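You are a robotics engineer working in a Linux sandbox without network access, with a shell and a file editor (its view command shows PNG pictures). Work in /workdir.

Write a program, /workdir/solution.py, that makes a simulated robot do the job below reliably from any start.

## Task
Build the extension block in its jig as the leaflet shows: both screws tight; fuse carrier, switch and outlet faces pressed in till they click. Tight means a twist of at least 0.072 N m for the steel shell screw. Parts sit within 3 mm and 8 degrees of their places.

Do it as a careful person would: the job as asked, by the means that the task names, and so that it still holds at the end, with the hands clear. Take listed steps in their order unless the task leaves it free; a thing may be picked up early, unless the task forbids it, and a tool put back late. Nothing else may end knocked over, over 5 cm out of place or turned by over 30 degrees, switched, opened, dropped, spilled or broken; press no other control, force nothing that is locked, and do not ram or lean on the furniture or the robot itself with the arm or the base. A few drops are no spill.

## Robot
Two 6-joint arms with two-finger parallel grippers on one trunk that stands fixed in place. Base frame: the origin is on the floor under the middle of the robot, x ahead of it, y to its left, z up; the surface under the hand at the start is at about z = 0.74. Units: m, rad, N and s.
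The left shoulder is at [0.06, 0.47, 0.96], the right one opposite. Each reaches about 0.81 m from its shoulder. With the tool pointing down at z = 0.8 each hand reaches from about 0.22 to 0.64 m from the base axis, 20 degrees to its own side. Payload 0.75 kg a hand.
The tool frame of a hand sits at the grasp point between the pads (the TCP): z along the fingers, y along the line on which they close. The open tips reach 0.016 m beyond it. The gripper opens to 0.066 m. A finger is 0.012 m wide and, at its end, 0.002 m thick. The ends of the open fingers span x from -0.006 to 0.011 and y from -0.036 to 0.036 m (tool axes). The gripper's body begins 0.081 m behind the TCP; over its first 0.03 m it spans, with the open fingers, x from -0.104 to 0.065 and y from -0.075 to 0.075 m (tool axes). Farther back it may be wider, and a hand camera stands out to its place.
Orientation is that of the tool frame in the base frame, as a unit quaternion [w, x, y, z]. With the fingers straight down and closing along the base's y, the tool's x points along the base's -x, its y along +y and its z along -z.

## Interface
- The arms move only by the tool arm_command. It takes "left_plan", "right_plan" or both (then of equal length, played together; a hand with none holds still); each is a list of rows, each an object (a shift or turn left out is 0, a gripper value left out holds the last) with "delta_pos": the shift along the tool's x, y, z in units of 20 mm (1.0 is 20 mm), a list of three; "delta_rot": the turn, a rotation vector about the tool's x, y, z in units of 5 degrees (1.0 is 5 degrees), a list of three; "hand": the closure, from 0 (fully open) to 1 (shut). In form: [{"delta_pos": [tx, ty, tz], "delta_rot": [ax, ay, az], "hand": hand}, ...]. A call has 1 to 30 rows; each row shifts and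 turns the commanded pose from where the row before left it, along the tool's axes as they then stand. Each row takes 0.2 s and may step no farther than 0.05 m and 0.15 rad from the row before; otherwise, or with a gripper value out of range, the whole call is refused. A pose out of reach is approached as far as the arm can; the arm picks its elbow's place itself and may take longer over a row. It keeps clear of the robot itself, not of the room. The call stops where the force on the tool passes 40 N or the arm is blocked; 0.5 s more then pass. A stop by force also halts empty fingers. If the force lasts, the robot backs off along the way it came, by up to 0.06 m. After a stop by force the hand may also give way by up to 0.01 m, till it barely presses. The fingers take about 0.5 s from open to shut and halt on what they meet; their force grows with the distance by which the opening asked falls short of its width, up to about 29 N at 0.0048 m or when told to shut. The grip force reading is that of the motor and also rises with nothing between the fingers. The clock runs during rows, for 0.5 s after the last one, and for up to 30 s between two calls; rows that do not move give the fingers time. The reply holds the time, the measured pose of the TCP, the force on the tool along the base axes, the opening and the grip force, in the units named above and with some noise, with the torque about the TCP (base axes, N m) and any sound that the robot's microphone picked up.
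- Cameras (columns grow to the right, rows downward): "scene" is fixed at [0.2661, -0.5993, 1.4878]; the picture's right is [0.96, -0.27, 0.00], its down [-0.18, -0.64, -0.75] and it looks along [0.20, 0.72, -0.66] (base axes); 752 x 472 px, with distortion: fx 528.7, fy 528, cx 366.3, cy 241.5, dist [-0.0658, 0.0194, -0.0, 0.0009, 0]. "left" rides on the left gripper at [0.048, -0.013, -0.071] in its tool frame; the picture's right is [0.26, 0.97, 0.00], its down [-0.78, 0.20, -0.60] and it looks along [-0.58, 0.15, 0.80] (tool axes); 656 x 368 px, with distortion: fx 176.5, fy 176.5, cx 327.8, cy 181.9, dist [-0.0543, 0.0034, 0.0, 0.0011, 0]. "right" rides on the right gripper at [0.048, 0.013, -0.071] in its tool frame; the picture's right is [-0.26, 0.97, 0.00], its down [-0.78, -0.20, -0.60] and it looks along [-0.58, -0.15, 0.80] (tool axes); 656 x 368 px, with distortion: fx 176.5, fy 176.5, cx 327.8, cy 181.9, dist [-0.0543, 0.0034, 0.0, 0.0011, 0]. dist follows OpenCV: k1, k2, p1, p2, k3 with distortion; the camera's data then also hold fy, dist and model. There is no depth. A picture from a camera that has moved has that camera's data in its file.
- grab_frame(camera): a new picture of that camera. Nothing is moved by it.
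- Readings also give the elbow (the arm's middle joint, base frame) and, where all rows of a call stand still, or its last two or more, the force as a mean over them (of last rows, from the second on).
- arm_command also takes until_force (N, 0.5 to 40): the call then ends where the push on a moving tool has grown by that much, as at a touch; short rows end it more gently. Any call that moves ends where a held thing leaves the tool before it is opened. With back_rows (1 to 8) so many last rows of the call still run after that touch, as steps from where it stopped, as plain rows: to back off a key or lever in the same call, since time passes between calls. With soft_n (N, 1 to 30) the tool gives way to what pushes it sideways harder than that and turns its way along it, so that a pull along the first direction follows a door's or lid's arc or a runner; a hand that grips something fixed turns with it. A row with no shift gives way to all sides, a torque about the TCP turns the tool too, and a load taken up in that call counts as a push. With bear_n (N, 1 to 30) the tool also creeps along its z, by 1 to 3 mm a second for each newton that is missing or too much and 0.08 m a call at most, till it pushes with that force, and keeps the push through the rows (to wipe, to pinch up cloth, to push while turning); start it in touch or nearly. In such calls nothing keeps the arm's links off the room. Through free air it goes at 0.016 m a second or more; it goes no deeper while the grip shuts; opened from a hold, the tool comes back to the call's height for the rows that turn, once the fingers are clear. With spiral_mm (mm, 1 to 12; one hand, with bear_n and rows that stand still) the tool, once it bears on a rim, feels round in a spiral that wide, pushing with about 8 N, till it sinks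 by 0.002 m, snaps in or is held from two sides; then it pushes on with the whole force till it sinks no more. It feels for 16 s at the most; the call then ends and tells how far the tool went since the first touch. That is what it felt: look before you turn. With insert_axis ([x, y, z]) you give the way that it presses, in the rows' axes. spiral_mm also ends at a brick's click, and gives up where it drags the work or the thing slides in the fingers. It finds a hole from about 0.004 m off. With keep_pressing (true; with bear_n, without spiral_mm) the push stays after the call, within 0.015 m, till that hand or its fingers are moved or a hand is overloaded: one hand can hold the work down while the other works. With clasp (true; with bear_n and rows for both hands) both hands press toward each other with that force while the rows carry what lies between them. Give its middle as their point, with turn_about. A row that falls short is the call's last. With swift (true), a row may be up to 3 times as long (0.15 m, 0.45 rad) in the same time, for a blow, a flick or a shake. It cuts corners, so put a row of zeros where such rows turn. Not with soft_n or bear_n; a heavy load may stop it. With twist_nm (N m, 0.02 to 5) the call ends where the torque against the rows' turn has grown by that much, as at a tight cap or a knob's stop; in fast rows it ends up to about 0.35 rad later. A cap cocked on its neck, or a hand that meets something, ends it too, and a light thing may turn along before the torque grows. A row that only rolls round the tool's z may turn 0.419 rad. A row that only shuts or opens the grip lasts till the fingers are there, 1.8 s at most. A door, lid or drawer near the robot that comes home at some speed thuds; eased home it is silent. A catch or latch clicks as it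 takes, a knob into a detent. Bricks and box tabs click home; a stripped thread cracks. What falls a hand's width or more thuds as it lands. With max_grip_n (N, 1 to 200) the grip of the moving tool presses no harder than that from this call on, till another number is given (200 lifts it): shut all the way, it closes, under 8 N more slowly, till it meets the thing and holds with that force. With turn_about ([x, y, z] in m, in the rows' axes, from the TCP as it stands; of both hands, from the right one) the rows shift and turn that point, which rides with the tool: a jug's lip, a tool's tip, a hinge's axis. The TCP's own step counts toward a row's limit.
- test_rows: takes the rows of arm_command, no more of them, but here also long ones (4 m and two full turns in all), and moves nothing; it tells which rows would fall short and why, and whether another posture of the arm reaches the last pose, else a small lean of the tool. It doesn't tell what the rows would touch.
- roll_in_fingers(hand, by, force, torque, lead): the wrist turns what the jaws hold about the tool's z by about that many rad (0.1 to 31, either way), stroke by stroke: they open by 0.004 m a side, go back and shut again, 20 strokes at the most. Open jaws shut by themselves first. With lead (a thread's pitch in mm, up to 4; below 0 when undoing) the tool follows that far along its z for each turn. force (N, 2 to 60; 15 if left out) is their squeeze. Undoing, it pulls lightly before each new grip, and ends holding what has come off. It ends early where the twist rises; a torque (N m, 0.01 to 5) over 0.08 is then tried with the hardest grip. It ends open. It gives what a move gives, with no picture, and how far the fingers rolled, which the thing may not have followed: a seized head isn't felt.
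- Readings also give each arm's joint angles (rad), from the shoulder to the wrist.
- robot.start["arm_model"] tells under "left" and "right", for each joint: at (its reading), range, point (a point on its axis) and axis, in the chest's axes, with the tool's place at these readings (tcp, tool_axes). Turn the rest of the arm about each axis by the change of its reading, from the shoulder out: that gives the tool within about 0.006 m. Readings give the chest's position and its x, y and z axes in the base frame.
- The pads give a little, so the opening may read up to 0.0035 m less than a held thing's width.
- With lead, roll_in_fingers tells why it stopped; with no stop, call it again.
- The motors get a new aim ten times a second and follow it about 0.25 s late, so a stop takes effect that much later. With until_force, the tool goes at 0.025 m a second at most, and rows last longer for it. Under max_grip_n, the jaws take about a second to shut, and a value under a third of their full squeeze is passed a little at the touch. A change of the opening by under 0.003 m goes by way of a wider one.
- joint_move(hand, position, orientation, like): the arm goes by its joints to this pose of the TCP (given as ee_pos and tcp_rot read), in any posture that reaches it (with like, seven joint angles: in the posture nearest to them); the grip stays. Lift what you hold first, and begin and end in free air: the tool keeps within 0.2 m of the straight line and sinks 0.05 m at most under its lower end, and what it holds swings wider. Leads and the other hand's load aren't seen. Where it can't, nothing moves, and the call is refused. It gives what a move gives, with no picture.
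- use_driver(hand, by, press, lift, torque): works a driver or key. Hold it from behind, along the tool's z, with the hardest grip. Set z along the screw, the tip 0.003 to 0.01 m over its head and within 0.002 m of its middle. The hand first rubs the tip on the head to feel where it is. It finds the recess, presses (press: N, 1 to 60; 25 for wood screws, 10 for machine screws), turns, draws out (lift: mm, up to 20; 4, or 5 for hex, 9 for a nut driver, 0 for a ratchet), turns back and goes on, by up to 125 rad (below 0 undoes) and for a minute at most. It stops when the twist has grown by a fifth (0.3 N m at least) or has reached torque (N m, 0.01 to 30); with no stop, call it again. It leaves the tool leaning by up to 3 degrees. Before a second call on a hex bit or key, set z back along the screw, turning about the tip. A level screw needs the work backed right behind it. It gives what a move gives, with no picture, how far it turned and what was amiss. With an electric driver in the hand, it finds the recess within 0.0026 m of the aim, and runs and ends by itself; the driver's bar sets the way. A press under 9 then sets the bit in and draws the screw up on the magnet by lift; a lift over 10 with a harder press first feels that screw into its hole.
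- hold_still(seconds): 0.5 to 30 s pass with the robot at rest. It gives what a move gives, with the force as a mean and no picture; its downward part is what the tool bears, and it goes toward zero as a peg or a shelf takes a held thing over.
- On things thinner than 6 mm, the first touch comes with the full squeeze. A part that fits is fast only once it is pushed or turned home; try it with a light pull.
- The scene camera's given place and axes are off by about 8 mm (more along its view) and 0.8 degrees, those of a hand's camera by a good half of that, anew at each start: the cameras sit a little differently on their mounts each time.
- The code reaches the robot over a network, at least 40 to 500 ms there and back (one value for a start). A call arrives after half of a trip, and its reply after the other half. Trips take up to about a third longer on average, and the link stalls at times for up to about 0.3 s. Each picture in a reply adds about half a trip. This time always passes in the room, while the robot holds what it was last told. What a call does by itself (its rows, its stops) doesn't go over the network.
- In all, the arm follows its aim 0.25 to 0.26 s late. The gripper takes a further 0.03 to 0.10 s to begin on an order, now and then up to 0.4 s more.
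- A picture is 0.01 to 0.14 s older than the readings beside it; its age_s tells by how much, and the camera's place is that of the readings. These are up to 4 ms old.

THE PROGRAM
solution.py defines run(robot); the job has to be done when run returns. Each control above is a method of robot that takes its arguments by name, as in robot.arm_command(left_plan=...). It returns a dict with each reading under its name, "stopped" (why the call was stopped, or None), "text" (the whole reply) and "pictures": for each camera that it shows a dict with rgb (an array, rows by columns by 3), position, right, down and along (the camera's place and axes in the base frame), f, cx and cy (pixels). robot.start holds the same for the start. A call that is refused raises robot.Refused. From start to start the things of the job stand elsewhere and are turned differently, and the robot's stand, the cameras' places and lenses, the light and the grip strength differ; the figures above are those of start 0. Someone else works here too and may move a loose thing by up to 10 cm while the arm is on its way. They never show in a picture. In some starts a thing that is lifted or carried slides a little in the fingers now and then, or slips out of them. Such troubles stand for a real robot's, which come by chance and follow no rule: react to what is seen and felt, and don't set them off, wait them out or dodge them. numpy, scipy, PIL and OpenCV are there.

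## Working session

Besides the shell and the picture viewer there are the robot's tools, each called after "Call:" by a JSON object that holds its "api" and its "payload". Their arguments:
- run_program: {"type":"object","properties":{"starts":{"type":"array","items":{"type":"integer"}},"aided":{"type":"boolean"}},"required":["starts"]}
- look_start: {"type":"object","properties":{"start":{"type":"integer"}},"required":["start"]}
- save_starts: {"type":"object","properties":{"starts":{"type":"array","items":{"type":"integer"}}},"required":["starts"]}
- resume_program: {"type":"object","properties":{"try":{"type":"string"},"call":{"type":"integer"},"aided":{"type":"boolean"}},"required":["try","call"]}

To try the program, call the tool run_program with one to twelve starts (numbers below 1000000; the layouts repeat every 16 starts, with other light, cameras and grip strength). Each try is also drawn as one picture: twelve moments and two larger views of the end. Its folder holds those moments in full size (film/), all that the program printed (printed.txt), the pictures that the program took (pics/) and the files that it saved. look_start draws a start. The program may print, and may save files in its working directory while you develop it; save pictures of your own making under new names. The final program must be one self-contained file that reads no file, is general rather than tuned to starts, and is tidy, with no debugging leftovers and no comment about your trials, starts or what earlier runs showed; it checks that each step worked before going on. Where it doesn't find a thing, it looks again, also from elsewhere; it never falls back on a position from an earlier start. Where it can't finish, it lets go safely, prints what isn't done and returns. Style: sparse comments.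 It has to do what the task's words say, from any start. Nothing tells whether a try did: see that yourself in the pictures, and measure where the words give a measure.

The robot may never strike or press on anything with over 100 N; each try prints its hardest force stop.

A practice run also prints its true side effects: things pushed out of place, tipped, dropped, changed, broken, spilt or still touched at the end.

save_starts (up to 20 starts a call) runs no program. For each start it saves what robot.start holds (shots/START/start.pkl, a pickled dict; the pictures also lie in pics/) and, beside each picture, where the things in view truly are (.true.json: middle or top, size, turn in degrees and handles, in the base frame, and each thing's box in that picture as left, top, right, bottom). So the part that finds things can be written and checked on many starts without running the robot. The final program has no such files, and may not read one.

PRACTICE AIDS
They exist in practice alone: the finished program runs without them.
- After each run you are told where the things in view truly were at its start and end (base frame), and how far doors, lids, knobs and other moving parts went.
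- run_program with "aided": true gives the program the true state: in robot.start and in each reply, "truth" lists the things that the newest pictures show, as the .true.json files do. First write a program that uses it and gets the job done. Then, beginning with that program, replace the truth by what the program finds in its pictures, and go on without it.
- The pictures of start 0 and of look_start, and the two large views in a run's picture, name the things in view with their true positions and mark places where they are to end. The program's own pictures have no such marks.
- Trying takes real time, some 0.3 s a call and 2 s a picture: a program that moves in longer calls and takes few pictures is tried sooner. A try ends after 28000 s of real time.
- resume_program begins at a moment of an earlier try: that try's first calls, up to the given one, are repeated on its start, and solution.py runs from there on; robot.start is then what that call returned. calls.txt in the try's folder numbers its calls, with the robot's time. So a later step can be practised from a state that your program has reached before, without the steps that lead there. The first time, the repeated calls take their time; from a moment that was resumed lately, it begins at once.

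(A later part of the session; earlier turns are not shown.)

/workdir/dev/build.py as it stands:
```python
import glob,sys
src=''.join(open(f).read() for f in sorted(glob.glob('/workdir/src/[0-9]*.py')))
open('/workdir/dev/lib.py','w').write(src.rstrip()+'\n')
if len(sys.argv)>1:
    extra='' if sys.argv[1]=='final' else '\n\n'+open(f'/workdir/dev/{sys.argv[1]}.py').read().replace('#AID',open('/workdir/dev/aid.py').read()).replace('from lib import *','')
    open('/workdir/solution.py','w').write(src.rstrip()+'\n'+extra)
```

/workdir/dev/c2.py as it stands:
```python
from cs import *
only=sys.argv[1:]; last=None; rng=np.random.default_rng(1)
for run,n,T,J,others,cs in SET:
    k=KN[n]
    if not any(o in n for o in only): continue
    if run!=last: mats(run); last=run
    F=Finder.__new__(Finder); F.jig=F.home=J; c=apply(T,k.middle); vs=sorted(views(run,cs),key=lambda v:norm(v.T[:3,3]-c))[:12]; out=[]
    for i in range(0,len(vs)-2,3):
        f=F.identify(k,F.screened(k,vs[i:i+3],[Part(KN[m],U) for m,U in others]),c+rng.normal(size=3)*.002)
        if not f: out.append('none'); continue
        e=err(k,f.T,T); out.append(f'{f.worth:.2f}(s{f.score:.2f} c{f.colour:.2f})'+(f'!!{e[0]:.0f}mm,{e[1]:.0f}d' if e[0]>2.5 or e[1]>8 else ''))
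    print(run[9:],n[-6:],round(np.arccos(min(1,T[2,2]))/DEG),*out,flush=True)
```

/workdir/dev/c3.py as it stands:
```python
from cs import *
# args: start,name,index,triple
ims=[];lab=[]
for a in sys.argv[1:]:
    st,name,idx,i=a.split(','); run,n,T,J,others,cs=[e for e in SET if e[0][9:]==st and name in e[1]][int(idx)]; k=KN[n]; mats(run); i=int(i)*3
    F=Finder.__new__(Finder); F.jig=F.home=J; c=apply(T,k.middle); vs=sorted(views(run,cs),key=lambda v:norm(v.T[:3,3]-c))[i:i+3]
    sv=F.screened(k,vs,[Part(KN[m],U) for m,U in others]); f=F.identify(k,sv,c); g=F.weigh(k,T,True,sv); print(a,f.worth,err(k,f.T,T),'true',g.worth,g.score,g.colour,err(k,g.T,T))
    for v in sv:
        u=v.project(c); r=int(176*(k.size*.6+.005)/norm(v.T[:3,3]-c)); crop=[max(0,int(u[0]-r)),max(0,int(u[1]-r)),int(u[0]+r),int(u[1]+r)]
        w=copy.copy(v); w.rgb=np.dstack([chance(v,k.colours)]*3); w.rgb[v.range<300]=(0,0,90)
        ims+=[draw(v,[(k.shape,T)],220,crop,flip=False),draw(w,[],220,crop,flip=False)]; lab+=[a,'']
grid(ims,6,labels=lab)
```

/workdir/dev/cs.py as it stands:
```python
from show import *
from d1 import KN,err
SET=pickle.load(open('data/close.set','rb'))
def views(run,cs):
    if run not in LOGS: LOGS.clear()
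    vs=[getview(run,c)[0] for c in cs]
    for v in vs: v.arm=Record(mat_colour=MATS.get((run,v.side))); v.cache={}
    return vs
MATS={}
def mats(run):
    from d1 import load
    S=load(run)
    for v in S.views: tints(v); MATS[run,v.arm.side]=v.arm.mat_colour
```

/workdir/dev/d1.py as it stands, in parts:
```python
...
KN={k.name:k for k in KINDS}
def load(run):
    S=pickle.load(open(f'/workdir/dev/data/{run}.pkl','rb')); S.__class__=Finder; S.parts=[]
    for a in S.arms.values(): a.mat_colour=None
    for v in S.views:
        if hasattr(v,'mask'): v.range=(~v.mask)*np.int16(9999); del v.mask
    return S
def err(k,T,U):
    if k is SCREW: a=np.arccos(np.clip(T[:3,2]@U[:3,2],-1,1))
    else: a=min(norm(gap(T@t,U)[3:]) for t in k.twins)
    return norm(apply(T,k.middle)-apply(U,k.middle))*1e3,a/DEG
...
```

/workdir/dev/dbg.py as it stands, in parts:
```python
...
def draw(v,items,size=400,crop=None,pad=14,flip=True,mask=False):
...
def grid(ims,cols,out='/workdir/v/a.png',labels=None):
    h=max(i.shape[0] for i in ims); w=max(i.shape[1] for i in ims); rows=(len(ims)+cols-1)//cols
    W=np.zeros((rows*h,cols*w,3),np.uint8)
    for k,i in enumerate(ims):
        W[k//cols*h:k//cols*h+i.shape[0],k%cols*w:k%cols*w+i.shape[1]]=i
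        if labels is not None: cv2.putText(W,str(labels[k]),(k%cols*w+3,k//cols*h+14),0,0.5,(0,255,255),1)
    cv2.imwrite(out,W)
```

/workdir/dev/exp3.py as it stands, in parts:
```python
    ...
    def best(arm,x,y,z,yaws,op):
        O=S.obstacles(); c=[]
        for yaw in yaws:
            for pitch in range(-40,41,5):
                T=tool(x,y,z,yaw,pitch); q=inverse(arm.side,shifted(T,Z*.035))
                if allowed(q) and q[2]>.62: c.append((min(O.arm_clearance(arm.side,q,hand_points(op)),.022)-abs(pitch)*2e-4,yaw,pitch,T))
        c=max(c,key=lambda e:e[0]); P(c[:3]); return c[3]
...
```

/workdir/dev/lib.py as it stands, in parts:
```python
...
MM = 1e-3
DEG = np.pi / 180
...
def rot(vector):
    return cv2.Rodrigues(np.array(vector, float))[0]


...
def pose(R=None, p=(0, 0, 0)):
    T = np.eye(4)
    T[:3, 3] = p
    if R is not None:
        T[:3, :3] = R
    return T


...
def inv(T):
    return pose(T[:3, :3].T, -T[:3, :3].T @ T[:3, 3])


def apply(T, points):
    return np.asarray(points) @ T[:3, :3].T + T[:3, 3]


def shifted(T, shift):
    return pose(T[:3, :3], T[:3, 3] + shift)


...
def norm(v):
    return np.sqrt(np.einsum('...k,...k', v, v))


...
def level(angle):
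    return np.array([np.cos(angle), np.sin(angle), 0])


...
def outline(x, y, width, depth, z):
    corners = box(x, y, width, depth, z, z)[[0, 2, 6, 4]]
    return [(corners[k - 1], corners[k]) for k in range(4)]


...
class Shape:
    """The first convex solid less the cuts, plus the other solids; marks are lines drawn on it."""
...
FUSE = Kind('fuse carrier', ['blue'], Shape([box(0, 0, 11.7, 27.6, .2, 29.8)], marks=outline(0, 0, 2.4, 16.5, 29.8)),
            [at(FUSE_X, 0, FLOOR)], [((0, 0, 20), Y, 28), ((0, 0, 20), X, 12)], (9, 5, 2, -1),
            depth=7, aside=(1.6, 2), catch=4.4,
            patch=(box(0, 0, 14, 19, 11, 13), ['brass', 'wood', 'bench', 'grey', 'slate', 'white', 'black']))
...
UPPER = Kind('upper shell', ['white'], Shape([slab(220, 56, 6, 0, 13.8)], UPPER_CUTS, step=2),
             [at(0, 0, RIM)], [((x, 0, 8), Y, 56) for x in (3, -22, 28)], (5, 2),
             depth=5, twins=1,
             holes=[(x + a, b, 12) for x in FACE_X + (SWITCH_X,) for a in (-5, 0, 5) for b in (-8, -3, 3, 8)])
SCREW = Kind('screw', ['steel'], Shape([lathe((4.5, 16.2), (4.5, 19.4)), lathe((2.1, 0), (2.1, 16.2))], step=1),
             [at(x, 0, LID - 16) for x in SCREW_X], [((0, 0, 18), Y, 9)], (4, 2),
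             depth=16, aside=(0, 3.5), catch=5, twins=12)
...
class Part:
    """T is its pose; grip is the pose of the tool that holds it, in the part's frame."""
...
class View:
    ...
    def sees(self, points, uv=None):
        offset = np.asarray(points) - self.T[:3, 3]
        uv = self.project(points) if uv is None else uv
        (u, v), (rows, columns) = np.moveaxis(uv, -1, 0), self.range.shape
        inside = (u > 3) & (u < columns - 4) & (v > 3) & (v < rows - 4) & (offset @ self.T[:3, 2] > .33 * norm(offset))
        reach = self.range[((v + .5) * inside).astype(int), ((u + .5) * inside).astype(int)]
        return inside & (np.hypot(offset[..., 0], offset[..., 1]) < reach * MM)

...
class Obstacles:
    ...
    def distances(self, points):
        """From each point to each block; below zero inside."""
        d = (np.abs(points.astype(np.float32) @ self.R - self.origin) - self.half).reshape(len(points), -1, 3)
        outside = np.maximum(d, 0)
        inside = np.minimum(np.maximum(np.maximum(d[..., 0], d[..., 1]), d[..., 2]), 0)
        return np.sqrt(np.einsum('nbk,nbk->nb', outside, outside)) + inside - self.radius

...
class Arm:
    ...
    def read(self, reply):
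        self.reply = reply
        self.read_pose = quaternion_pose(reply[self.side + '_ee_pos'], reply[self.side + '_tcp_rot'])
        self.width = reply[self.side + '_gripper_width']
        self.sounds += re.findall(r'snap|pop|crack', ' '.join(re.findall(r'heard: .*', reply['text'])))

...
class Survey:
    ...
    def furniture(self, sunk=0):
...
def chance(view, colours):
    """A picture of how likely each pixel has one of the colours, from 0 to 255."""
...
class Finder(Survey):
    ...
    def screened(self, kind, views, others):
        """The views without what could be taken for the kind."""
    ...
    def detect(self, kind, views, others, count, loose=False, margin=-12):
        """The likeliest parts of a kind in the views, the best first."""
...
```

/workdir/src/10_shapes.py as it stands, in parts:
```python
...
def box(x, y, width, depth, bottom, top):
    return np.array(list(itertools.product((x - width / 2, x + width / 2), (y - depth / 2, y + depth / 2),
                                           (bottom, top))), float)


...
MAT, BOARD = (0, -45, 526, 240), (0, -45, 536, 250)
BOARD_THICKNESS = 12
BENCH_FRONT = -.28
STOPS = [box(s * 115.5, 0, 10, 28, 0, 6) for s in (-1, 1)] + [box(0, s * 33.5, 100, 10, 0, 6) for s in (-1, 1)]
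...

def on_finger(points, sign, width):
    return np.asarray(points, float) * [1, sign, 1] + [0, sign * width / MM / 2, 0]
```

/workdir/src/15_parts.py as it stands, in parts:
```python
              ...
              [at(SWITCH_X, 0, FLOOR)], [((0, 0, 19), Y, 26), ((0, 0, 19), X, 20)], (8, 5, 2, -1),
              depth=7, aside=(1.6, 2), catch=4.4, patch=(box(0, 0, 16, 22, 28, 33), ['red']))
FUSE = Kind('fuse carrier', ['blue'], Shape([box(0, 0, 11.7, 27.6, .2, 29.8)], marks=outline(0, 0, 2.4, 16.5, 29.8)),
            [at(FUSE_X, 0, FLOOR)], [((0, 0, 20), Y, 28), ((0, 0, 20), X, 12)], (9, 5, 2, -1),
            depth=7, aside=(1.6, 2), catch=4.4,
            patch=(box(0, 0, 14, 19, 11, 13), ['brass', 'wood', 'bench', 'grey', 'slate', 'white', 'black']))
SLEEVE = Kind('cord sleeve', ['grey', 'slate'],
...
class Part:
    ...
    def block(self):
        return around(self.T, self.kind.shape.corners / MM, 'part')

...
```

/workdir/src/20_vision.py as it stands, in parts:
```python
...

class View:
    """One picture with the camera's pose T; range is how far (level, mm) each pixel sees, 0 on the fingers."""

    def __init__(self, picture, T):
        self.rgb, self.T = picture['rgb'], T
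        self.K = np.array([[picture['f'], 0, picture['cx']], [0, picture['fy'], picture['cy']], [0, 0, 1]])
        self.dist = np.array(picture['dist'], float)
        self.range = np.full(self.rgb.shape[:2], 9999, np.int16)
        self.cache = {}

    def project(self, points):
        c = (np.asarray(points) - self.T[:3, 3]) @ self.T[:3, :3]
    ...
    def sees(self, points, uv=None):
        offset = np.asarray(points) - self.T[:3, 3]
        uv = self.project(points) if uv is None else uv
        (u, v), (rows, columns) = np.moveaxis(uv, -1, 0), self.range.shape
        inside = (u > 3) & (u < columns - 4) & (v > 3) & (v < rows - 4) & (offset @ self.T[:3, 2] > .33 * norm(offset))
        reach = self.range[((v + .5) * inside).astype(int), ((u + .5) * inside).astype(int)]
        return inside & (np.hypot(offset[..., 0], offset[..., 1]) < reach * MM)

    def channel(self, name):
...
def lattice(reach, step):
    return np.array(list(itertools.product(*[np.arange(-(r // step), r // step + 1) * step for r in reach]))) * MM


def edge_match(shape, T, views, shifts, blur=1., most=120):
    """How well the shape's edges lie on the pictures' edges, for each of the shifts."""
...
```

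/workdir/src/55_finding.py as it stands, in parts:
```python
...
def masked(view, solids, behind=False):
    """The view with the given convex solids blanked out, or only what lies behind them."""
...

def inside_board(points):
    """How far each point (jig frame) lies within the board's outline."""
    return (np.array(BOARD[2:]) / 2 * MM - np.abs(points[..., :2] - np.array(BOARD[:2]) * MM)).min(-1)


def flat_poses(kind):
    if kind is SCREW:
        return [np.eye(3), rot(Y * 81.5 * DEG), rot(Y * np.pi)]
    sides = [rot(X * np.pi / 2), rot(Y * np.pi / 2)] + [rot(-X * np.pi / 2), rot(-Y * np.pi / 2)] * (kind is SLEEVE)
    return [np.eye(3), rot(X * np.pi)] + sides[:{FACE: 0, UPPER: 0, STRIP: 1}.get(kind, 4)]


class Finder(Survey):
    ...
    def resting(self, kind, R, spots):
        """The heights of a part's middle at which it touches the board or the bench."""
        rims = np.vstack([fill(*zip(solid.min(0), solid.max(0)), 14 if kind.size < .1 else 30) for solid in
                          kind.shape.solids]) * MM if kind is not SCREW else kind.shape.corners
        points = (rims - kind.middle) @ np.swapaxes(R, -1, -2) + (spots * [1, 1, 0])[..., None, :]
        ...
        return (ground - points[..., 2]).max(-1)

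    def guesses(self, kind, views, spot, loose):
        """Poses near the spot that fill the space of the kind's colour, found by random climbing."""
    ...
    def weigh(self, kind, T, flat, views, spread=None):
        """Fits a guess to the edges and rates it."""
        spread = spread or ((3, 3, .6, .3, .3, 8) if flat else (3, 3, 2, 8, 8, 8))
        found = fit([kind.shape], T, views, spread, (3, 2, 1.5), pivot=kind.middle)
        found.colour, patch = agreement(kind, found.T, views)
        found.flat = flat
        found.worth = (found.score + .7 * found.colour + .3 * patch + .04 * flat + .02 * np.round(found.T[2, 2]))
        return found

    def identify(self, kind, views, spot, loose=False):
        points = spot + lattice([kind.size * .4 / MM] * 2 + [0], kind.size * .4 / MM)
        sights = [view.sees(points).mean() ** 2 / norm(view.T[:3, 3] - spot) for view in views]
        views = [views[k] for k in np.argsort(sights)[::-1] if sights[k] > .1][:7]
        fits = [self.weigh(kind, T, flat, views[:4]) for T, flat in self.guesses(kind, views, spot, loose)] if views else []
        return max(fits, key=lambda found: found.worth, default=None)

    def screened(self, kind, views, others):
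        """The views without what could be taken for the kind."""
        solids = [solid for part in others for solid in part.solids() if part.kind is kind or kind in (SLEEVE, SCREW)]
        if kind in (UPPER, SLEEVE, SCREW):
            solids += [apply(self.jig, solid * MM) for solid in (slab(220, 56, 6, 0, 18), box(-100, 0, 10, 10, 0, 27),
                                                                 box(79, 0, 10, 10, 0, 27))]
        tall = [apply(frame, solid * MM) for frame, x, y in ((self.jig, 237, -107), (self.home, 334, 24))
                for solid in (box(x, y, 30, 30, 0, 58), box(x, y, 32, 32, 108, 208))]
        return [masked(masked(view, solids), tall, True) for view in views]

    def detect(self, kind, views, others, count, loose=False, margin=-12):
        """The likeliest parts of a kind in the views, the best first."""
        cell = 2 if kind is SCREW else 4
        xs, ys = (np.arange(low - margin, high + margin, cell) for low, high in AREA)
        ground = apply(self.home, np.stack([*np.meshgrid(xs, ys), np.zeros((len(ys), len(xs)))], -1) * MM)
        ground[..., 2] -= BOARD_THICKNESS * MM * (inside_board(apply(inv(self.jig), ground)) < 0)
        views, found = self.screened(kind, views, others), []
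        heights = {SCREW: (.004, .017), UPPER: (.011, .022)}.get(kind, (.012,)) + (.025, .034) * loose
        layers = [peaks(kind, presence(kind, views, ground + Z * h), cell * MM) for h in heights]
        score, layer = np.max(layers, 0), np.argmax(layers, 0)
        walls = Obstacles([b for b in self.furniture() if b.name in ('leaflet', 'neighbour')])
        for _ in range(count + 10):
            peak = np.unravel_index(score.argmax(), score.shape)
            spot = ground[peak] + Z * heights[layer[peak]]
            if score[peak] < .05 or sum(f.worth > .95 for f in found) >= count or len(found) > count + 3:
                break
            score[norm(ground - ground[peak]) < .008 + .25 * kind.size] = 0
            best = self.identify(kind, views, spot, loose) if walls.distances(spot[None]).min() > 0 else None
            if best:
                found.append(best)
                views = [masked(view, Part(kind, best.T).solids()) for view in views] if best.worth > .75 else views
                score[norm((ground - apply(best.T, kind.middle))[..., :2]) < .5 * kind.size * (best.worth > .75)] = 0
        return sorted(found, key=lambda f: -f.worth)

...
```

```bash
cd /workdir; python3 - <<'E'
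p='src/20_vision.py'; s=open(p).read()
s=s.replace("""        self.cache = {}

    def project""","""        self.cache, self.board = {}, None

    def project""")
s=s.replace("""        return inside & (np.hypot(offset[..., 0], offset[..., 1]) < reach * MM)
""","""        if self.board is not None:
            local, eye = apply(self.board, points), apply(self.board, self.T[:3, 3])
            inside &= (local[..., 2] > -.002) | (inside_board(local + (eye - local) * -local[..., 2:] / eye[2]) < 0)
        return inside & (np.hypot(offset[..., 0], offset[..., 1]) < reach * MM)
""")
s=s.replace("class View:\n","class View:\n    board = None  #D\n")
open(p,'w').write(s)
p='src/55_finding.py'; s=open(p).read()
a=s.index('def inside_board'); b=s.index('def flat_poses')
ib=s[a:b]; s=s[:a]+s[b:]
s=s.replace("""                                                                 box(79, 0, 10, 10, 0, 27))]
""","""                                                                 box(79, 0, 10, 10, 0, 27))]
        solids += [apply(self.jig, LABEL * MM)] * (kind is SCREW)
""")
s=s.replace("""        return [masked(masked(view, solids), tall, True) for view in views]
""","""        views = [masked(masked(view, solids), tall, True) for view in views]
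        for view in views:
            view.board = inv(self.jig)
        return views
""")
s=s.replace("""        found.worth = (found.score + .7 * found.colour + .3 * patch + .04 * flat + .02 * np.round(found.T[2, 2]))
""","""        found.worth = (found.score + .7 * found.colour + .3 * patch + .02 * np.round(found.T[2, 2])
                       + (.15 if kind is SCREW else .04) * flat)
""")
s=s.replace("""    def identify(self,""","""    def flat_guesses(self, kind, views, spot):
        \"\"\"For each way of lying flat near the spot, the poses whose edges match best.\"\"\"
        for tip in flat_poses(kind):
            options = []
            for yaw in np.arange(0, 360 / (kind.twins.__len__() if abs(tip[2, 2]) > .9 else 1), min(15, .6 / kind.size)) * DEG:
                R, middles = rot(Z * yaw) @ tip, spot + lattice((9, 9, 0), 1.5)
                middles[:, 2] = self.resting(kind, R, middles)
                T = pose(R, spot - R @ kind.middle)
                match = edge_match(kind.shape, T, views, middles - spot, 1.2)
                options.append((match.max(), shifted(T, middles[match.argmax()] - spot)))
            options.sort(key=lambda option: -option[0])
            yield from [T for _, T in options[:3]]

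    def identify(self,""").replace("kind.twins.__len__()","len(kind.twins)")
s=s.replace("""        return max(fits, key=lambda found: found.worth, default=None)
""","""        best = max(fits, key=lambda found: found.worth, default=None)
        if best and .4 < best.worth < 1.15 and kind is not UPPER:
            fits += [self.weigh(kind, T, True, views[:4]) for T in self.flat_guesses(kind, views[:3], apply(best.T, kind.middle))]
        return max(fits, key=lambda found: found.worth, default=None)
""")
open(p,'w').write(s)
p='src/10_shapes.py'; s=open(p).read()
s=s.replace("BOARD_THICKNESS = 12\n","LABEL = box(-205.5, -155, 95, 14, 0, 0)\nBOARD_THICKNESS = 12\n")
s=s.replace("def on_finger(",ib+"def on_finger(")
open(p,'w').write(s)
E
cd dev; python3 build.py; export OMP_NUM_THREADS=1; (time python3 d1.py 007_start11 007_start7 008_start0 008_start1 008_start10  008_start2 008_start3 008_start9 009_start3 010_start14 010_start4 011_start12 011_start13 011_start15 011_start2 011_start5 011_start6 011_start8 > o1.txt) 2>&1 | grep real & python3 c2.py screw switch sleeve carrier face > o2.txt; wait; cat o1.txt o2.txt
```

```text
Still running in the background as job /tmp/bash_jobs.1000/f9ef95bcca7c (pid 9115).
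```

```bash
cd /workdir; grep -h -c . runs/01[01]*/log.txt | tr '\n' ' '; for f in runs/01[0-8]*/log.txt; do grep -H -E "TROUBLE|left the|slip" $f | cut -c1-170; done; cat dev/o1.txt dev/o2.txt
```

```text
241 232 423 419 88 633 231 537 471 218 189 runs/011_start13/log.txt:[398 920s c175] TROUBLE the outlet face is not held as it should be
runs/011_start13/log.txt:[417 968s c178] TROUBLE the outlet face is not held as it should be
runs/011_start13/log.txt:[436 1012s c181] TROUBLE the screw is not held as it should be
runs/011_start13/log.txt:[588 1325s c230] TROUBLE the arm was stopped on its way
runs/011_start13/log.txt:[590 1326s c230] TROUBLE the fuse carrier is not where it was
runs/011_start13/log.txt:[713 1542s c263] TROUBLE the outlet face is not held as it should be
runs/011_start13/log.txt:[723 1560s c266] TROUBLE no way to grip the screw
runs/011_start13/log.txt:[723 1560s c266] TROUBLE no way to grip the screw
runs/011_start13/log.txt:[733 1592s c267] TROUBLE the outlet face is not held as it should be
runs/011_start13/log.txt:[752 1640s c270] TROUBLE the outlet face is not held as it should be
runs/011_start13/log.txt:[789 1712s c276] TROUBLE the outlet face is not held as it should be
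runs/011_start13/log.txt:[799 1729s c278] TROUBLE no way to grip the screw
runs/011_start13/log.txt:[808 1757s c279] TROUBLE the outlet face is not held as it should be
runs/011_start13/log.txt:[827 1806s c282] TROUBLE the outlet face is not held as it should be
runs/011_start13/log.txt:[838 1829s c285] TROUBLE no way to grip the screw
runs/011_start13/log.txt:[838 1829s c285] TROUBLE no way to grip the screw
runs/011_start13/log.txt:[838 1829s c285] TROUBLE no way to grip the screw
runs/011_start13/log.txt:[838 1829s c286] TROUBLE no way to grip the screw
runs/011_start13/log.txt:[838 1829s c286] TROUBLE no way to grip the screw
runs/011_start13/log.txt:[847 1861s c287] TROUBLE the outlet face is not held as it should be
runs/011_start13/log.txt:[857 1874s c289] TROUBLE no way to grip the screw
runs/011_start13/log.txt:[866 1905s c290] TROUBLE the outlet face is not held as it should be
runs/011_start13/log.txt:[876 1924s c293] TROUBLE no way to grip the screw
runs/011_start13/log.txt:[876 1924s c294] TROUBLE no way to grip the screw
runs/011_start13/log.txt:[885 1956s c295] TROUBLE the outlet face is not held as it should be
runs/011_start15/log.txt:[304 781s c128] TROUBLE the upper shell is not where it was
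runs/011_start2/log.txt:[326 863s c175] TROUBLE the outlet face is not held as it should be
runs/011_start2/log.txt:[342 900s c178] TROUBLE the cord sleeve is not held as it should be
runs/011_start2/log.txt:[415 1084s c204] TROUBLE the screw is not held as it should be
runs/011_start2/log.txt:[554 1396s c259] TROUBLE the cord sleeve is not where it was
runs/011_start2/log.txt:[683 1623s c307] TROUBLE the outlet face is not held as it should be
runs/011_start2/log.txt:[724 1710s c315] TROUBLE the outlet face is not held as it should be
runs/011_start2/log.txt:[777 1871s c325] TROUBLE the cord sleeve is not held as it should be
runs/011_start2/log.txt:[903 2145s c369] TROUBLE the planned grip does not suit the cord sleeve
runs/011_start2/log.txt:[913 2176s c370] TROUBLE the outlet face is not held as it should be
runs/011_start2/log.txt:[935 2232s c377] TROUBLE no way to grip the cord sleeve
runs/011_start2/log.txt:[935 2232s c377] TROUBLE no way to grip the cord sleeve
runs/011_start2/log.txt:[935 2232s c378] TROUBLE no way to grip the cord sleeve
runs/011_start2/log.txt:[935 2232s c378] TROUBLE no way to grip the cord sleeve
runs/011_start2/log.txt:[935 2232s c378] TROUBLE no way to grip the cord sleeve
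runs/011_start2/log.txt:[935 2232s c378] TROUBLE no way to grip the cord sleeve
runs/011_start2/log.txt:[935 2232s c378] TROUBLE no way to grip the cord sleeve
runs/011_start2/log.txt:[935 2232s c378] TROUBLE no way to grip the cord sleeve
runs/011_start2/log.txt:[935 2232s c379] TROUBLE no way to grip the cord sleeve
runs/011_start2/log.txt:[935 2232s c379] TROUBLE no way to grip the cord sleeve
runs/011_start2/log.txt:[935 2232s c379] TROUBLE no way to grip the cord sleeve
runs/011_start2/log.txt:[935 2232s c379] TROUBLE no way to grip the cord sleeve
runs/011_start2/log.txt:[935 2232s c379] TROUBLE no way to grip the cord sleeve
runs/011_start2/log.txt:[935 2232s c379] TROUBLE no way to grip the cord sleeve
runs/011_start2/log.txt:[935 2232s c379] TROUBLE no way to grip the cord sleeve
runs/011_start2/log.txt:[935 2232s c380] TROUBLE no way to grip the cord sleeve
runs/011_start5/log.txt:[257 772s c149] TROUBLE the outlet face is not where it was
runs/011_start5/log.txt:[466 1222s c171] TROUBLE the screw is not where it was
runs/011_start5/log.txt:[487 1289s c186] TROUBLE the screw is not where it was
runs/011_start5/log.txt:[668 1633s c205] TROUBLE not in
runs/011_start5/log.txt:[681 1664s c207] TROUBLE the screw is not where it was
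runs/011_start5/log.txt:[783 1909s c214] TROUBLE not in
runs/011_start5/log.txt:[795 1938s c216] TROUBLE the screw is not where it was
runs/011_start5/log.txt:[807 1974s c220] TROUBLE the planned grip does not suit the outlet face
runs/011_start5/log.txt:[932 2204s c223] TROUBLE not in
runs/011_start5/log.txt:[949 2243s c225] TROUBLE the outlet face is not held as it should be
runs/011_start5/log.txt:[967 2304s c228] TROUBLE the outlet face is not held as it should be
runs/011_start5/log.txt:[984 2353s c232] TROUBLE the outlet face is not held as it should be
runs/011_start5/log.txt:[1001 2401s c235] TROUBLE the outlet face is not held as it should be
runs/011_start6/log.txt:[376 1105s c184] TROUBLE no way to grip the switch
runs/011_start6/log.txt:[396 1156s c188] TROUBLE no way to grip the switch
runs/011_start6/log.txt:[396 1156s c188] TROUBLE no way to grip the switch
runs/011_start6/log.txt:[396 1156s c188] TROUBLE no way to grip the switch
runs/011_start6/log.txt:[396 1156s c188] TROUBLE no way to grip the switch
runs/011_start6/log.txt:[396 1156s c189] TROUBLE no way to grip the switch
runs/011_start6/log.txt:[396 1156s c189] TROUBLE no way to grip the switch
runs/011_start6/log.txt:[396 1156s c189] TROUBLE no way to grip the switch
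runs/011_start6/log.txt:[396 1156s c189] TROUBLE no way to grip the switch
runs/011_start6/log.txt:[396 1156s c189] TROUBLE no way to grip the switch
runs/011_start6/log.txt:[396 1156s c189] TROUBLE no way to grip the switch
runs/011_start6/log.txt:[396 1156s c189] TROUBLE no way to grip the switch
runs/011_start6/log.txt:[396 1156s c190] TROUBLE no way to grip the switch
runs/011_start6/log.txt:[396 1156s c190] TROUBLE no way to grip the switch
runs/011_start6/log.txt:[396 1156s c190] TROUBLE no way to grip the switch
runs/011_start6/log.txt:[396 1156s c190] TROUBLE no way to grip the switch
runs/011_start6/log.txt:[396 1156s c190] TROUBLE no way to grip the switch
runs/011_start6/log.txt:[396 1156s c190] TROUBLE no way to grip the switch
runs/011_start6/log.txt:[396 1156s c190] TROUBLE no way to grip the switch
runs/011_start6/log.txt:[396 1156s c191] TROUBLE no way to grip the switch
runs/011_start6/log.txt:[396 1156s c191] TROUBLE no way to grip the switch
runs/011_start8/log.txt:[213 570s c110] TROUBLE the switch is not held as it should be
runs/012_start5/log.txt:[664 1955s c36] TROUBLE the fuse carrier is not where it was
runs/015_start5/log.txt:[245 1602s c16] TROUBLE the fuse carrier found no rim
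runs/015_start5/log.txt:[261 1632s c17] TROUBLE the fuse carrier is not where it was
runs/016_start5/log.txt:[167 1617s c11] TROUBLE the switch does not go in
runs/016_start5/log.txt:[328 1926s c24]    >> arm_command stopped in row 5 (left hand): the held thing left the tool; the commanded pose is now the measured one stopped i
runs/016_start5/log.txt:[328 1926s c24] TROUBLE the arm was stopped on its way
runs/017_start5/log.txt:[81 2492s c5] TROUBLE the outlet face is not where it was
runs/017_start5/log.txt:[204 2831s c37] TROUBLE the outlet face is not where it was
runs/017_start5/log.txt:[323 3133s c74] TROUBLE the outlet face is not where it was
runs/017_start5/log.txt:[437 3452s c107] TROUBLE the planned grip does not suit the outlet face
runs/018_start5/log.txt:[557 2272s c28] TROUBLE the planned grip does not suit the outlet face
7_start11 31s face 1.36 1.26 1.20; carr 1.21; swit 1.33; stri 1.20 1.18 |0.79; shel 0.89 |0.23; slee 0.92 |0.36; scre 1.12 1.10
7_start7 35s face 1.28 1.26 1.10; carr 1.09; swit 1.31; stri 1.00 0.91 |0.29; shel 1.13; slee 1.09; scre 1.15 0.89 |0.61
8_start0 52s face 1.05 0.97 0.92!!(3mm 11d s0.39 c0.73 [-279, -123, 2]) |0.63; carr 1.10; swit 0.98; stri 0.99 0.85!!(6mm 0d s0.33 c0.66 [-199, 0, 9]) |0.38; shel 1.12; slee 1.01; scre 1.03 0.78 |0.67
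8_start1 30s face 1.21 1.11 1.09; carr 1.13; swit 1.36; stri 1.20 1.13; shel 1.27; slee 0.97; scre 0.97 0.95
8_start10 41s face 1.19 0.97!!(3mm 11d s0.48 c0.67 [-288, -120, 2]) 0.83!!(2mm 16d s0.39 c0.60 [-147, 84, 5]) |0.74; carr 1.21; swit 1.30; stri 1.11 1.07; shel 1.07; slee 1.07; scre 1.04 0.97 |0.58
8_start2 37s face 1.22 1.15 1.12; carr 1.14; swit 1.16; stri 0.99 0.92 |0.31; shel 1.18; slee 0.95 |0.19; scre 0.81 0.67 |0.67!!(1mm 0d s0.25 c0.35 [269, 75, -3])
8_start3 33s face 1.32 1.20 1.17; carr 1.21; swit 0.98; stri 1.11 1.09; shel 1.26; slee 1.00; scre 1.02 0.96
8_start9 44s face 1.28 1.26 1.12; carr 1.12; swit 1.20; stri 1.07 1.00!!(3mm 0d s0.45 c0.69 [-202, 40, 9]); shel 1.33; slee 0.98; scre 1.13 0.75 |0.71
9_start3 27s face 1.36 1.19 1.19; carr 1.16; swit 1.05; stri 1.08 1.07; shel 1.20; slee 0.99; scre 1.02 0.96
0_start14 21s face 1.22 1.20 1.11; carr 1.20; swit 1.32; stri 1.02 1.01; shel 1.15; slee 1.10; scre 1.15 1.05
0_start4 37s face 1.28 1.22 1.21; carr 1.18; swit 1.33; stri 1.11 0.99; shel 1.26; slee 0.98; scre 1.11 0.90 |0.63
1_start12 37s face 1.18 1.16 1.12; carr 1.06; swit 1.02; stri 1.11 1.10; shel 1.07; slee 0.89 |0.24; scre 0.85 0.76 |0.63
1_start13 35s face 1.19 1.18 1.13; carr 1.10; swit 1.10; stri 1.07 0.98; shel 1.20; slee 0.99; scre 0.93 0.62!!(4mm 0d s0.27 c0.26 [292, 61, -2]) |0.62
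1_start15 27s face 1.27 1.27 1.22; carr 1.29; swit 1.40; stri 1.09 1.03; shel 0.96; slee 1.06; scre 1.21 0.94 |0.85
1_start2 53s face 1.20 1.11 1.06; carr 1.05; swit 1.10; stri 0.89 0.89 |0.30; shel 1.11; slee 0.88 |0.42; scre 0.88!!(206mm 0d s0.45 c0.37 [106, -110, 10]) 0.78 |0.70!!(2mm 0d s0.32 c0.30 [268, 74, -2])
1_start5 30s face 1.23 1.22 1.19; carr 1.17; swit 1.26; stri 1.13 1.12; shel 1.26; slee 1.00; scre 1.03 0.90 |0.71
1_start6 35s face 1.17 1.15 0.90 |0.32; carr 1.21; swit 1.06; stri 1.07 1.06; shel 1.01; slee 0.96; scre 1.09 0.94 |0.92
1_start8 25s face 1.27 1.27 1.22; carr 1.24; swit 1.21; stri 1.13 1.05; shel 1.24; slee 1.09; scre 1.17 0.86!!(3mm 0d s0.37 c0.46 [269, 5, 10]) |0.59
2 sleeve 0 0.94(s0.35 c0.76) 0.87(s0.30 c0.73) 0.92(s0.34 c0.75) 0.84(s0.27 c0.72)
2 arrier 0 1.11(s0.45 c0.87) 1.07(s0.43 c0.84) 1.12(s0.44 c0.83) 1.12(s0.46 c0.86)
2 switch 0 1.22(s0.46 c0.72) 1.24(s0.48 c0.74) 1.25(s0.47 c0.73)
2 screw 0 0.85(s0.31 c0.52)!!3mm,0d 0.93(s0.33 c0.62) 1.00(s0.41 c0.59) 0.77(s0.28 c0.47)
2 screw 0 0.93(s0.38 c0.53)
2 t face 0 1.10(s0.45 c0.85) 1.14(s0.49 c0.85) 1.13(s0.50 c0.81) 1.08(s0.42 c0.86)
2 t face 0 1.23(s0.57 c0.86)
2 t face 0 1.21(s0.57 c0.89) 1.25(s0.57 c0.88) 1.19(s0.53 c0.87) 1.20(s0.51 c0.89)
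5 sleeve 0 1.07(s0.45 c0.80)
5 arrier 0 1.07(s0.39 c0.89) 1.13(s0.43 c0.88) 1.10(s0.42 c0.89) 1.17(s0.50 c0.88)
5 screw 0 0.85(s0.32 c0.51) 0.95(s0.38 c0.57) 0.99(s0.39 c0.61) 1.03(s0.43 c0.63)
5 screw 0 0.92(s0.34 c0.59) 1.02(s0.43 c0.60) 0.82(s0.32 c0.47) 1.08(s0.46 c0.63)
5 t face 0 1.19(s0.55 c0.84)
5 t face 0 1.20(s0.56 c0.84) 1.34(s0.71 c0.82) 1.31(s0.66 c0.84) 1.28(s0.62 c0.85)
6 sleeve 0 0.97(s0.41 c0.71) 0.99(s0.48 c0.65)
6 arrier 0 1.27(s0.59 c0.90)
6 switch 91 0.99(s0.41 c0.43) 1.20(s0.49 c0.61) 1.12(s0.48 c0.51) 1.29(s0.55 c0.62)
6 screw 0 1.14(s0.52 c0.65) 1.14(s0.50 c0.67)
6 screw 0 1.04(s0.50 c0.54) 1.06(s0.46 c0.62) 0.98(s0.44 c0.53) 0.94(s0.42 c0.51)
6 t face 25 0.85(s0.31 c0.74)!!1mm,8d 0.83(s0.31 c0.71)!!2mm,25d 0.99(s0.40 c0.81) 1.12(s0.49 c0.86)
6 t face 0 1.22(s0.56 c0.87) 1.26(s0.58 c0.88) 1.25(s0.57 c0.89) 1.23(s0.55 c0.88)
6 t face 0 1.09(s0.45 c0.83) 1.26(s0.65 c0.84) 1.15(s0.50 c0.84)
8 sleeve 0 1.11(s0.46 c0.83) 1.08(s0.48 c0.77)
8 arrier 0 1.19(s0.51 c0.89) 1.17(s0.49 c0.90) 1.24(s0.53 c0.90) 1.27(s0.58 c0.89)
8 switch 89 1.17(s0.48 c0.57) 1.09(s0.43 c0.54) 1.12(s0.49 c0.49) 1.19(s0.49 c0.57)
8 screw 0 1.08(s0.50 c0.59)
8 screw 0 1.19(s0.53 c0.69)
8 t face 0 1.44(s0.77 c0.88) 1.30(s0.64 c0.87)
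8 t face 0 1.32(s0.71 c0.85)
8 t face 0 1.25(s0.66 c0.81)
12 sleeve 0 0.88(s0.36 c0.66) 0.95(s0.39 c0.71)
12 arrier 0 1.11(s0.36 c0.79) 1.21(s0.40 c0.81)
12 switch 91 0.94(s0.40 c0.33) 0.93(s0.36 c0.35) 1.05(s0.38 c0.52) 0.94(s0.35 c0.40)
12 screw 0 0.96(s0.41 c0.55) 0.99(s0.43 c0.55) 1.00(s0.43 c0.56) 0.95(s0.39 c0.56)
12 screw 0 0.93(s0.34 c0.60) 1.04(s0.40 c0.68) 1.08(s0.46 c0.65) 0.97(s0.36 c0.62)
12 t face 30 1.00(s0.42 c0.80)!!1mm,10d
13 sleeve 0 1.03(s0.40 c0.81)
13 arrier 90 1.11(s0.44 c0.90)!!1mm,179d
13 screw 0 0.87(s0.36 c0.48) 0.84(s0.36 c0.43) 0.79(s0.32 c0.43)
13 t face 0 1.23(s0.61 c0.80) 1.32(s0.66 c0.85)
13 t face 22 0.87(s0.30 c0.73)!!2mm,25d 1.21(s0.60 c0.85) 1.09(s0.48 c0.83) 1.16(s0.56 c0.82)
13 t face 0 1.11(s0.50 c0.78) 1.13(s0.48 c0.84) 1.25(s0.64 c0.78) 1.25(s0.64 c0.79)
15 arrier 0 1.14(s0.46 c0.90)
15 switch 0 1.34(s0.53 c0.74) 1.41(s0.58 c0.74)
15 screw 0 1.14(s0.48 c0.69)
15 t face 0 1.21(s0.55 c0.86) 1.21(s0.56 c0.83) 1.24(s0.58 c0.85) 1.22(s0.57 c0.85)
15 t face 0 1.29(s0.64 c0.85)
```

```bash
cd /workdir/dev; cat > e5.py <<'E'
from d1 import *
ims=[]
for run in '011_start2','011_start15','011_start6':
    S=load(run); S.parts=[Part(KN[n],T) for n,T in S.true if n!='screw']
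    F=S.detect(SCREW,S.views,S.parts,2); print([(round(f.worth,2),(apply(inv(S.jig)@f.T,SCREW.middle)*1e3).round().tolist(),round(f.T[2,2])) for f in F])
    f=[f for f in F if min(err(SCREW,f.T,T)[0] for n,T in S.true if n=='screw')>8][0]; c=apply(f.T,SCREW.middle)
    vs=sorted([v for v in S.screened(SCREW,S.views,S.parts) if v.sees(c[None])[0]],key=lambda v:norm(v.T[:3,3]-c))[:3]
    for v in vs:
        u=v.project(c); r=int(176*.035/norm(v.T[:3,3]-c)); crop=[max(0,int(u[0]-r)),max(0,int(u[1]-r)),int(u[0]+r),int(u[1]+r)]
        w=copy.copy(v); w.rgb=np.dstack([chance(v,SCREW.colours)]*3); w.rgb[v.range<100]=(0,0,90)
        ims+=[draw(v,[(SCREW.shape,f.T)],200,crop,flip=False),draw(w,[],200,crop,flip=False)]
grid(ims,6,out='/workdir/v/b.png')
E
python3 e5.py & python3 c3.py 13,carrier,0,0 13,face,1,0 6,face,0,1; wait
```

```text
13,carrier,0,0 1.1014907327627674 (np.float64(0.8879817084578107), np.float64(179.07300457911242)) true 1.0981601180103473 0.4546890492779113 0.8868476878138547 (np.float64(1.0135953703856153), np.float64(1.048022304743974))
13,face,1,0 0.8810451055348836 (np.float64(1.6059612423167298), np.float64(24.867261258415702)) true 1.1708783199377648 0.5393580796778915 0.8164574860855335 (np.float64(0.7512041276717563), np.float64(0.3501847964700647))
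6,face,0,1 0.7046135744066473 (np.float64(5.155181705937821), np.float64(24.718885200321182)) true 1.0670756067159726 0.4881506258800136 0.7413214011942271 (np.float64(0.7806869719691307), np.float64(0.8427027751403618))
[(np.float64(0.89), [105.0, -110.0, 10.0], 1), (np.float64(0.79), [-89.0, -172.0, -2.0], 1), (np.float64(0.7), [268.0, 74.0, -2.0], 1), (np.float64(0.61), [-323.0, -140.0, -9.0], 0), (np.float64(0.47), [-244.0, 153.0, -9.0], 0), (np.float64(0.29), [95.0, -133.0, 8.0], 1)]
[(np.float64(1.19), [187.0, 18.0, 10.0], 1), (np.float64(0.94), [276.0, 59.0, -2.0], 1), (np.float64(0.59), [-332.0, -144.0, -8.0], 0), (np.float64(0.59), [39.0, 171.0, -8.0], 0), (np.float64(0.59), [70.0, 125.0, -2.0], 1), (np.float64(0.38), [274.0, 68.0, -2.0], 1)]
[(np.float64(1.09), [174.0, -59.0, 10.0], 1), (np.float64(0.94), [-119.0, -191.0, -2.0], 1), (np.float64(0.86), [-13.0, -163.0, 10.0], 1), (np.float64(0.57), [-310.0, -128.0, -8.0], 0), (np.float64(0.51), [8.0, 176.0, -2.0], 1), (np.float64(0.51), [8.0, 176.0, -2.0], 1)]
```

View /workdir/v/b.png

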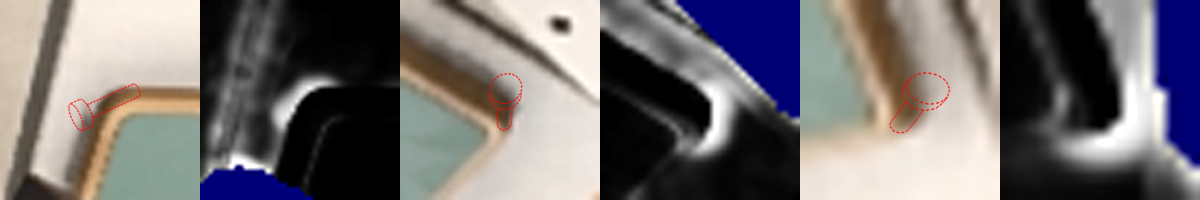

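View /workdir/v/a.png

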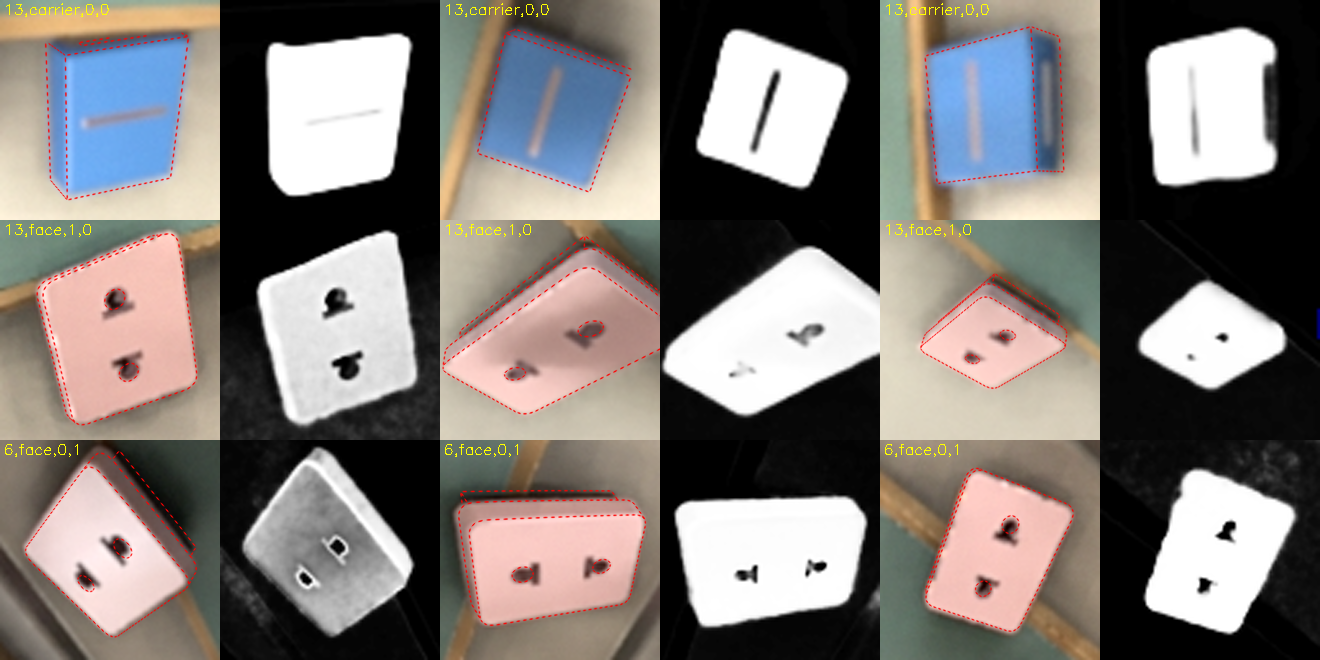

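```bash
cd /workdir; python3 - <<'E'
p='src/55_finding.py'; s=open(p).read()
a=s.index('    def identify(self'); b=s.index('    def screened(')
s=s[:a]+'''    def leaning_guesses(self, kind, T):
        centre = apply(T, kind.middle)
        for angle, way in itertools.product((15, 32), np.arange(0, 360, 45) * DEG):
            R = rot(level(way) * angle * DEG) @ T[:3, :3]
            yield pose(R, np.r_[centre[:2], max(centre[2], self.resting(kind, R, centre))] - R @ kind.middle)

    def identify(self, kind, views, spot, loose=False):
        """The best pose for a part of the kind near the spot, or None."""
        points = spot + lattice([kind.size * .4 / MM] * 2 + [0], kind.size * .4 / MM)
        sights = [view.sees(points).mean() ** 2 / norm(view.T[:3, 3] - spot) for view in views]
        views = [views[k] for k in np.argsort(sights)[::-1] if sights[k] > .1][:7]
        if len(views) < 2:
            return None
        fits = [self.weigh(kind, T, flat, views[:4]) for T, flat in self.guesses(kind, views, spot, loose)]
        best = best_of(fits)
        if best and .4 < best.worth < 1.15 and kind is not UPPER:
            centre = apply(best.T, kind.middle)
            best = best_of([best] + [self.weigh(kind, T, True, views[:4]) for T in self.flat_guesses(kind, views[:3], centre)])
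            propped = loose or abs(inside_board(apply(inv(self.jig), centre))) < kind.size / 2
            for _ in range(2):
                if propped and best.worth < 1.1 and kind is not SCREW:
                    best = best_of([best] + [self.weigh(kind, T, False, views[:4]) for T in self.leaning_guesses(kind, best.T)])
        return best

'''+s[b:]
s=s.replace("def flat_poses(kind):","""def best_of(fits):
    return max(fits, key=lambda found: found.worth, default=None)


def flat_poses(kind):""")
s=s.replace("""        walls = Obstacles([b for b in self.furniture() if b.name in ('leaflet', 'neighbour')])
""","""        walls = Obstacles([b for b in self.furniture() if b.name in ('leaflet', 'neighbour')] + [p.block() for p in others])
""")
s=s.replace("""walls.distances(spot[None]).min() > 0 else None""","""walls.distances(spot[None]).min() > -.002 else None""")
open(p,'w').write(s)
p='src/15_parts.py'; s=open(p).read()
s=s.replace("""Shape([box(0, 0, 11.7, 27.6, .2, 29.8)], marks=outline(0, 0, 2.4, 16.5, 29.8)),
""","""
            Shape([box(0, 0, 11.7, 27.6, .2, 29.8)], marks=outline(0, 0, 2.4, 16.5, 29.8)
                  + [np.array([[x, -9.5, z], [x, 9.5, z]]) for x in (-5.85, 5.85) for z in (11, 13)]),
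""").replace("['blue'], \n","['blue'],\n")
s=s.replace(""", catch=4.4,
            patch=(box(0, 0, 14, 19, 11, 13), ['brass', 'wood', 'bench', 'grey', 'slate', 'white', 'black']))""",", catch=4.4)")
open(p,'w').write(s)
E
cd dev; python3 build.py; export OMP_NUM_THREADS=1; python3 d1.py 008_start3 009_start3 011_start13 008_start0 008_start10 011_start2 carrier face screw > o1.txt & python3 c2.py carrier face | grep -E "carrier|arrier|face [1-9]" > o2.txt; wait; cat o1.txt o2.txt; python3 c3.py 13,carrier,0,0
```

```text
8_start3 12s face 1.32 1.20 1.17; carr 1.15; scre 1.02 0.96
9_start3 20s face 1.34 1.19 1.19; carr 1.12; scre 1.02 0.94 |0.61
1_start13 18s face 1.19 1.18 1.16; carr 1.07!!(0mm 179d s0.41 c0.88 [229, -186, -6]); scre 0.93 0.63!!(3mm 0d s0.25 c0.30 [294, 60, -2]) |0.63
8_start0 31s face 1.05 0.97 0.87!!(5mm 90d s0.37 c0.68 [-156, -177, 3]) |0.60; carr 1.05; scre 1.03 0.78 |0.64
8_start10 21s face 1.18 1.12 1.06 |0.55; carr 1.08; scre 1.04 0.97 |0.59
1_start2 19s face 1.21 1.11 1.06; carr 1.00; scre 0.77 0.70 |0.70
2 arrier 0 1.10(s0.47 c0.87) 1.03(s0.38 c0.84) 1.06(s0.42 c0.83) 1.07(s0.40 c0.86)
5 arrier 0 1.03(s0.35 c0.89) 1.06(s0.39 c0.88) 1.05(s0.37 c0.89) 1.12(s0.44 c0.88)
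6 arrier 0 1.20(s0.51 c0.90)
6 t face 25 1.14(s0.57 c0.78) 1.00(s0.46 c0.76) 1.20(s0.61 c0.81) 1.11(s0.49 c0.86)
8 arrier 0 1.15(s0.46 c0.89) 1.12(s0.44 c0.90) 1.17(s0.48 c0.90) 1.20(s0.51 c0.89)
12 arrier 0 0.95(s0.33 c0.80) 1.04(s0.41 c0.82)
12 t face 30 1.20(s0.62 c0.81)
13 arrier 90 1.06(s0.39 c0.90)!!1mm,179d
13 t face 22 1.14(s0.55 c0.81) 1.18(s0.57 c0.85) 1.13(s0.52 c0.84) 1.14(s0.55 c0.82)
15 arrier 0 1.11(s0.42 c0.90)
13,carrier,0,0 1.055592547878462 (np.float64(0.8113062405641934), np.float64(179.1724779121519)) true 1.0241926467235232 0.3635447176065298 0.8866398987385619 (np.float64(1.0314478674453602), np.float64(1.0278136709626344))
```

View /workdir/v/a.png

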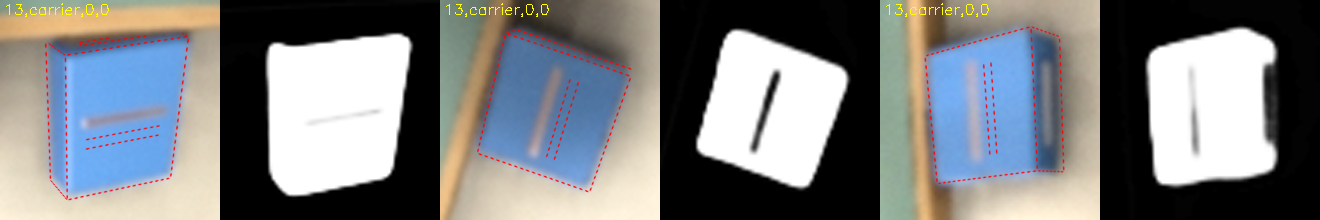

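```bash
cd /workdir/dev; cat > e6.py <<'E'
from cs import *
import d1
run,n,T,J,others,cs=[e for e in SET if e[0][9:]=='13' and 'carrier' in e[1]][0]; mats(run); k=FUSE
F=Finder.__new__(Finder); F.jig=F.home=J; c=apply(T,k.middle); vs=sorted(views(run,cs),key=lambda v:norm(v.T[:3,3]-c))[:3]
sets=[(F,F.screened(k,vs,[]),F.identify(k,F.screened(k,vs,[]),c).T)]
for r in '011_start13','008_start3','009_start3':
    S=d1.load(r); T=S.detect(k,S.views,[],1)[0].T; c=apply(T,k.middle); sets.append((S,S.screened(k,sorted([v for v in S.views if v.sees(c[None])[0]],key=lambda v:norm(v.T[:3,3]-c))[:4],[]),T))
for z in 12,12.5,13,13.5,14:
    FUSE.shape=Shape([box(0, 0, 11.7, 27.6, .2, 29.8)], marks=outline(0, 0, 2.4, 16.5, 29.8)+ [np.array([[x, -9.5, h], [x, 9.5, h]]) for x in (-5.85, 5.85) for h in (z-1, z+1)])
    print(z,[(round(S.weigh(k,T,True,v).score,3),round(S.weigh(k,T@pose(p=k.middle)@pose(rot(X*np.pi),-rot(X*np.pi)@k.middle),True,v).score,3)) for S,v,T in sets])
E
python3 e6.py | sed 's/np.float64//g'
```

```text
12 [((0.401), (0.331)), ((0.406), (0.396)), ((0.476), (0.42)), ((0.448), (0.413))]
12.5 [((0.413), (0.34)), ((0.402), (0.413)), ((0.463), (0.439)), ((0.473), (0.426))]
13 [((0.401), (0.39)), ((0.409), (0.429)), ((0.462), (0.457)), ((0.447), (0.452))]
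13.5 [((0.384), (0.417)), ((0.416), (0.433)), ((0.513), (0.449)), ((0.486), (0.47))]
14 [((0.437), (0.404)), ((0.417), (0.419)), ((0.526), (0.436)), ((0.513), (0.46))]
```

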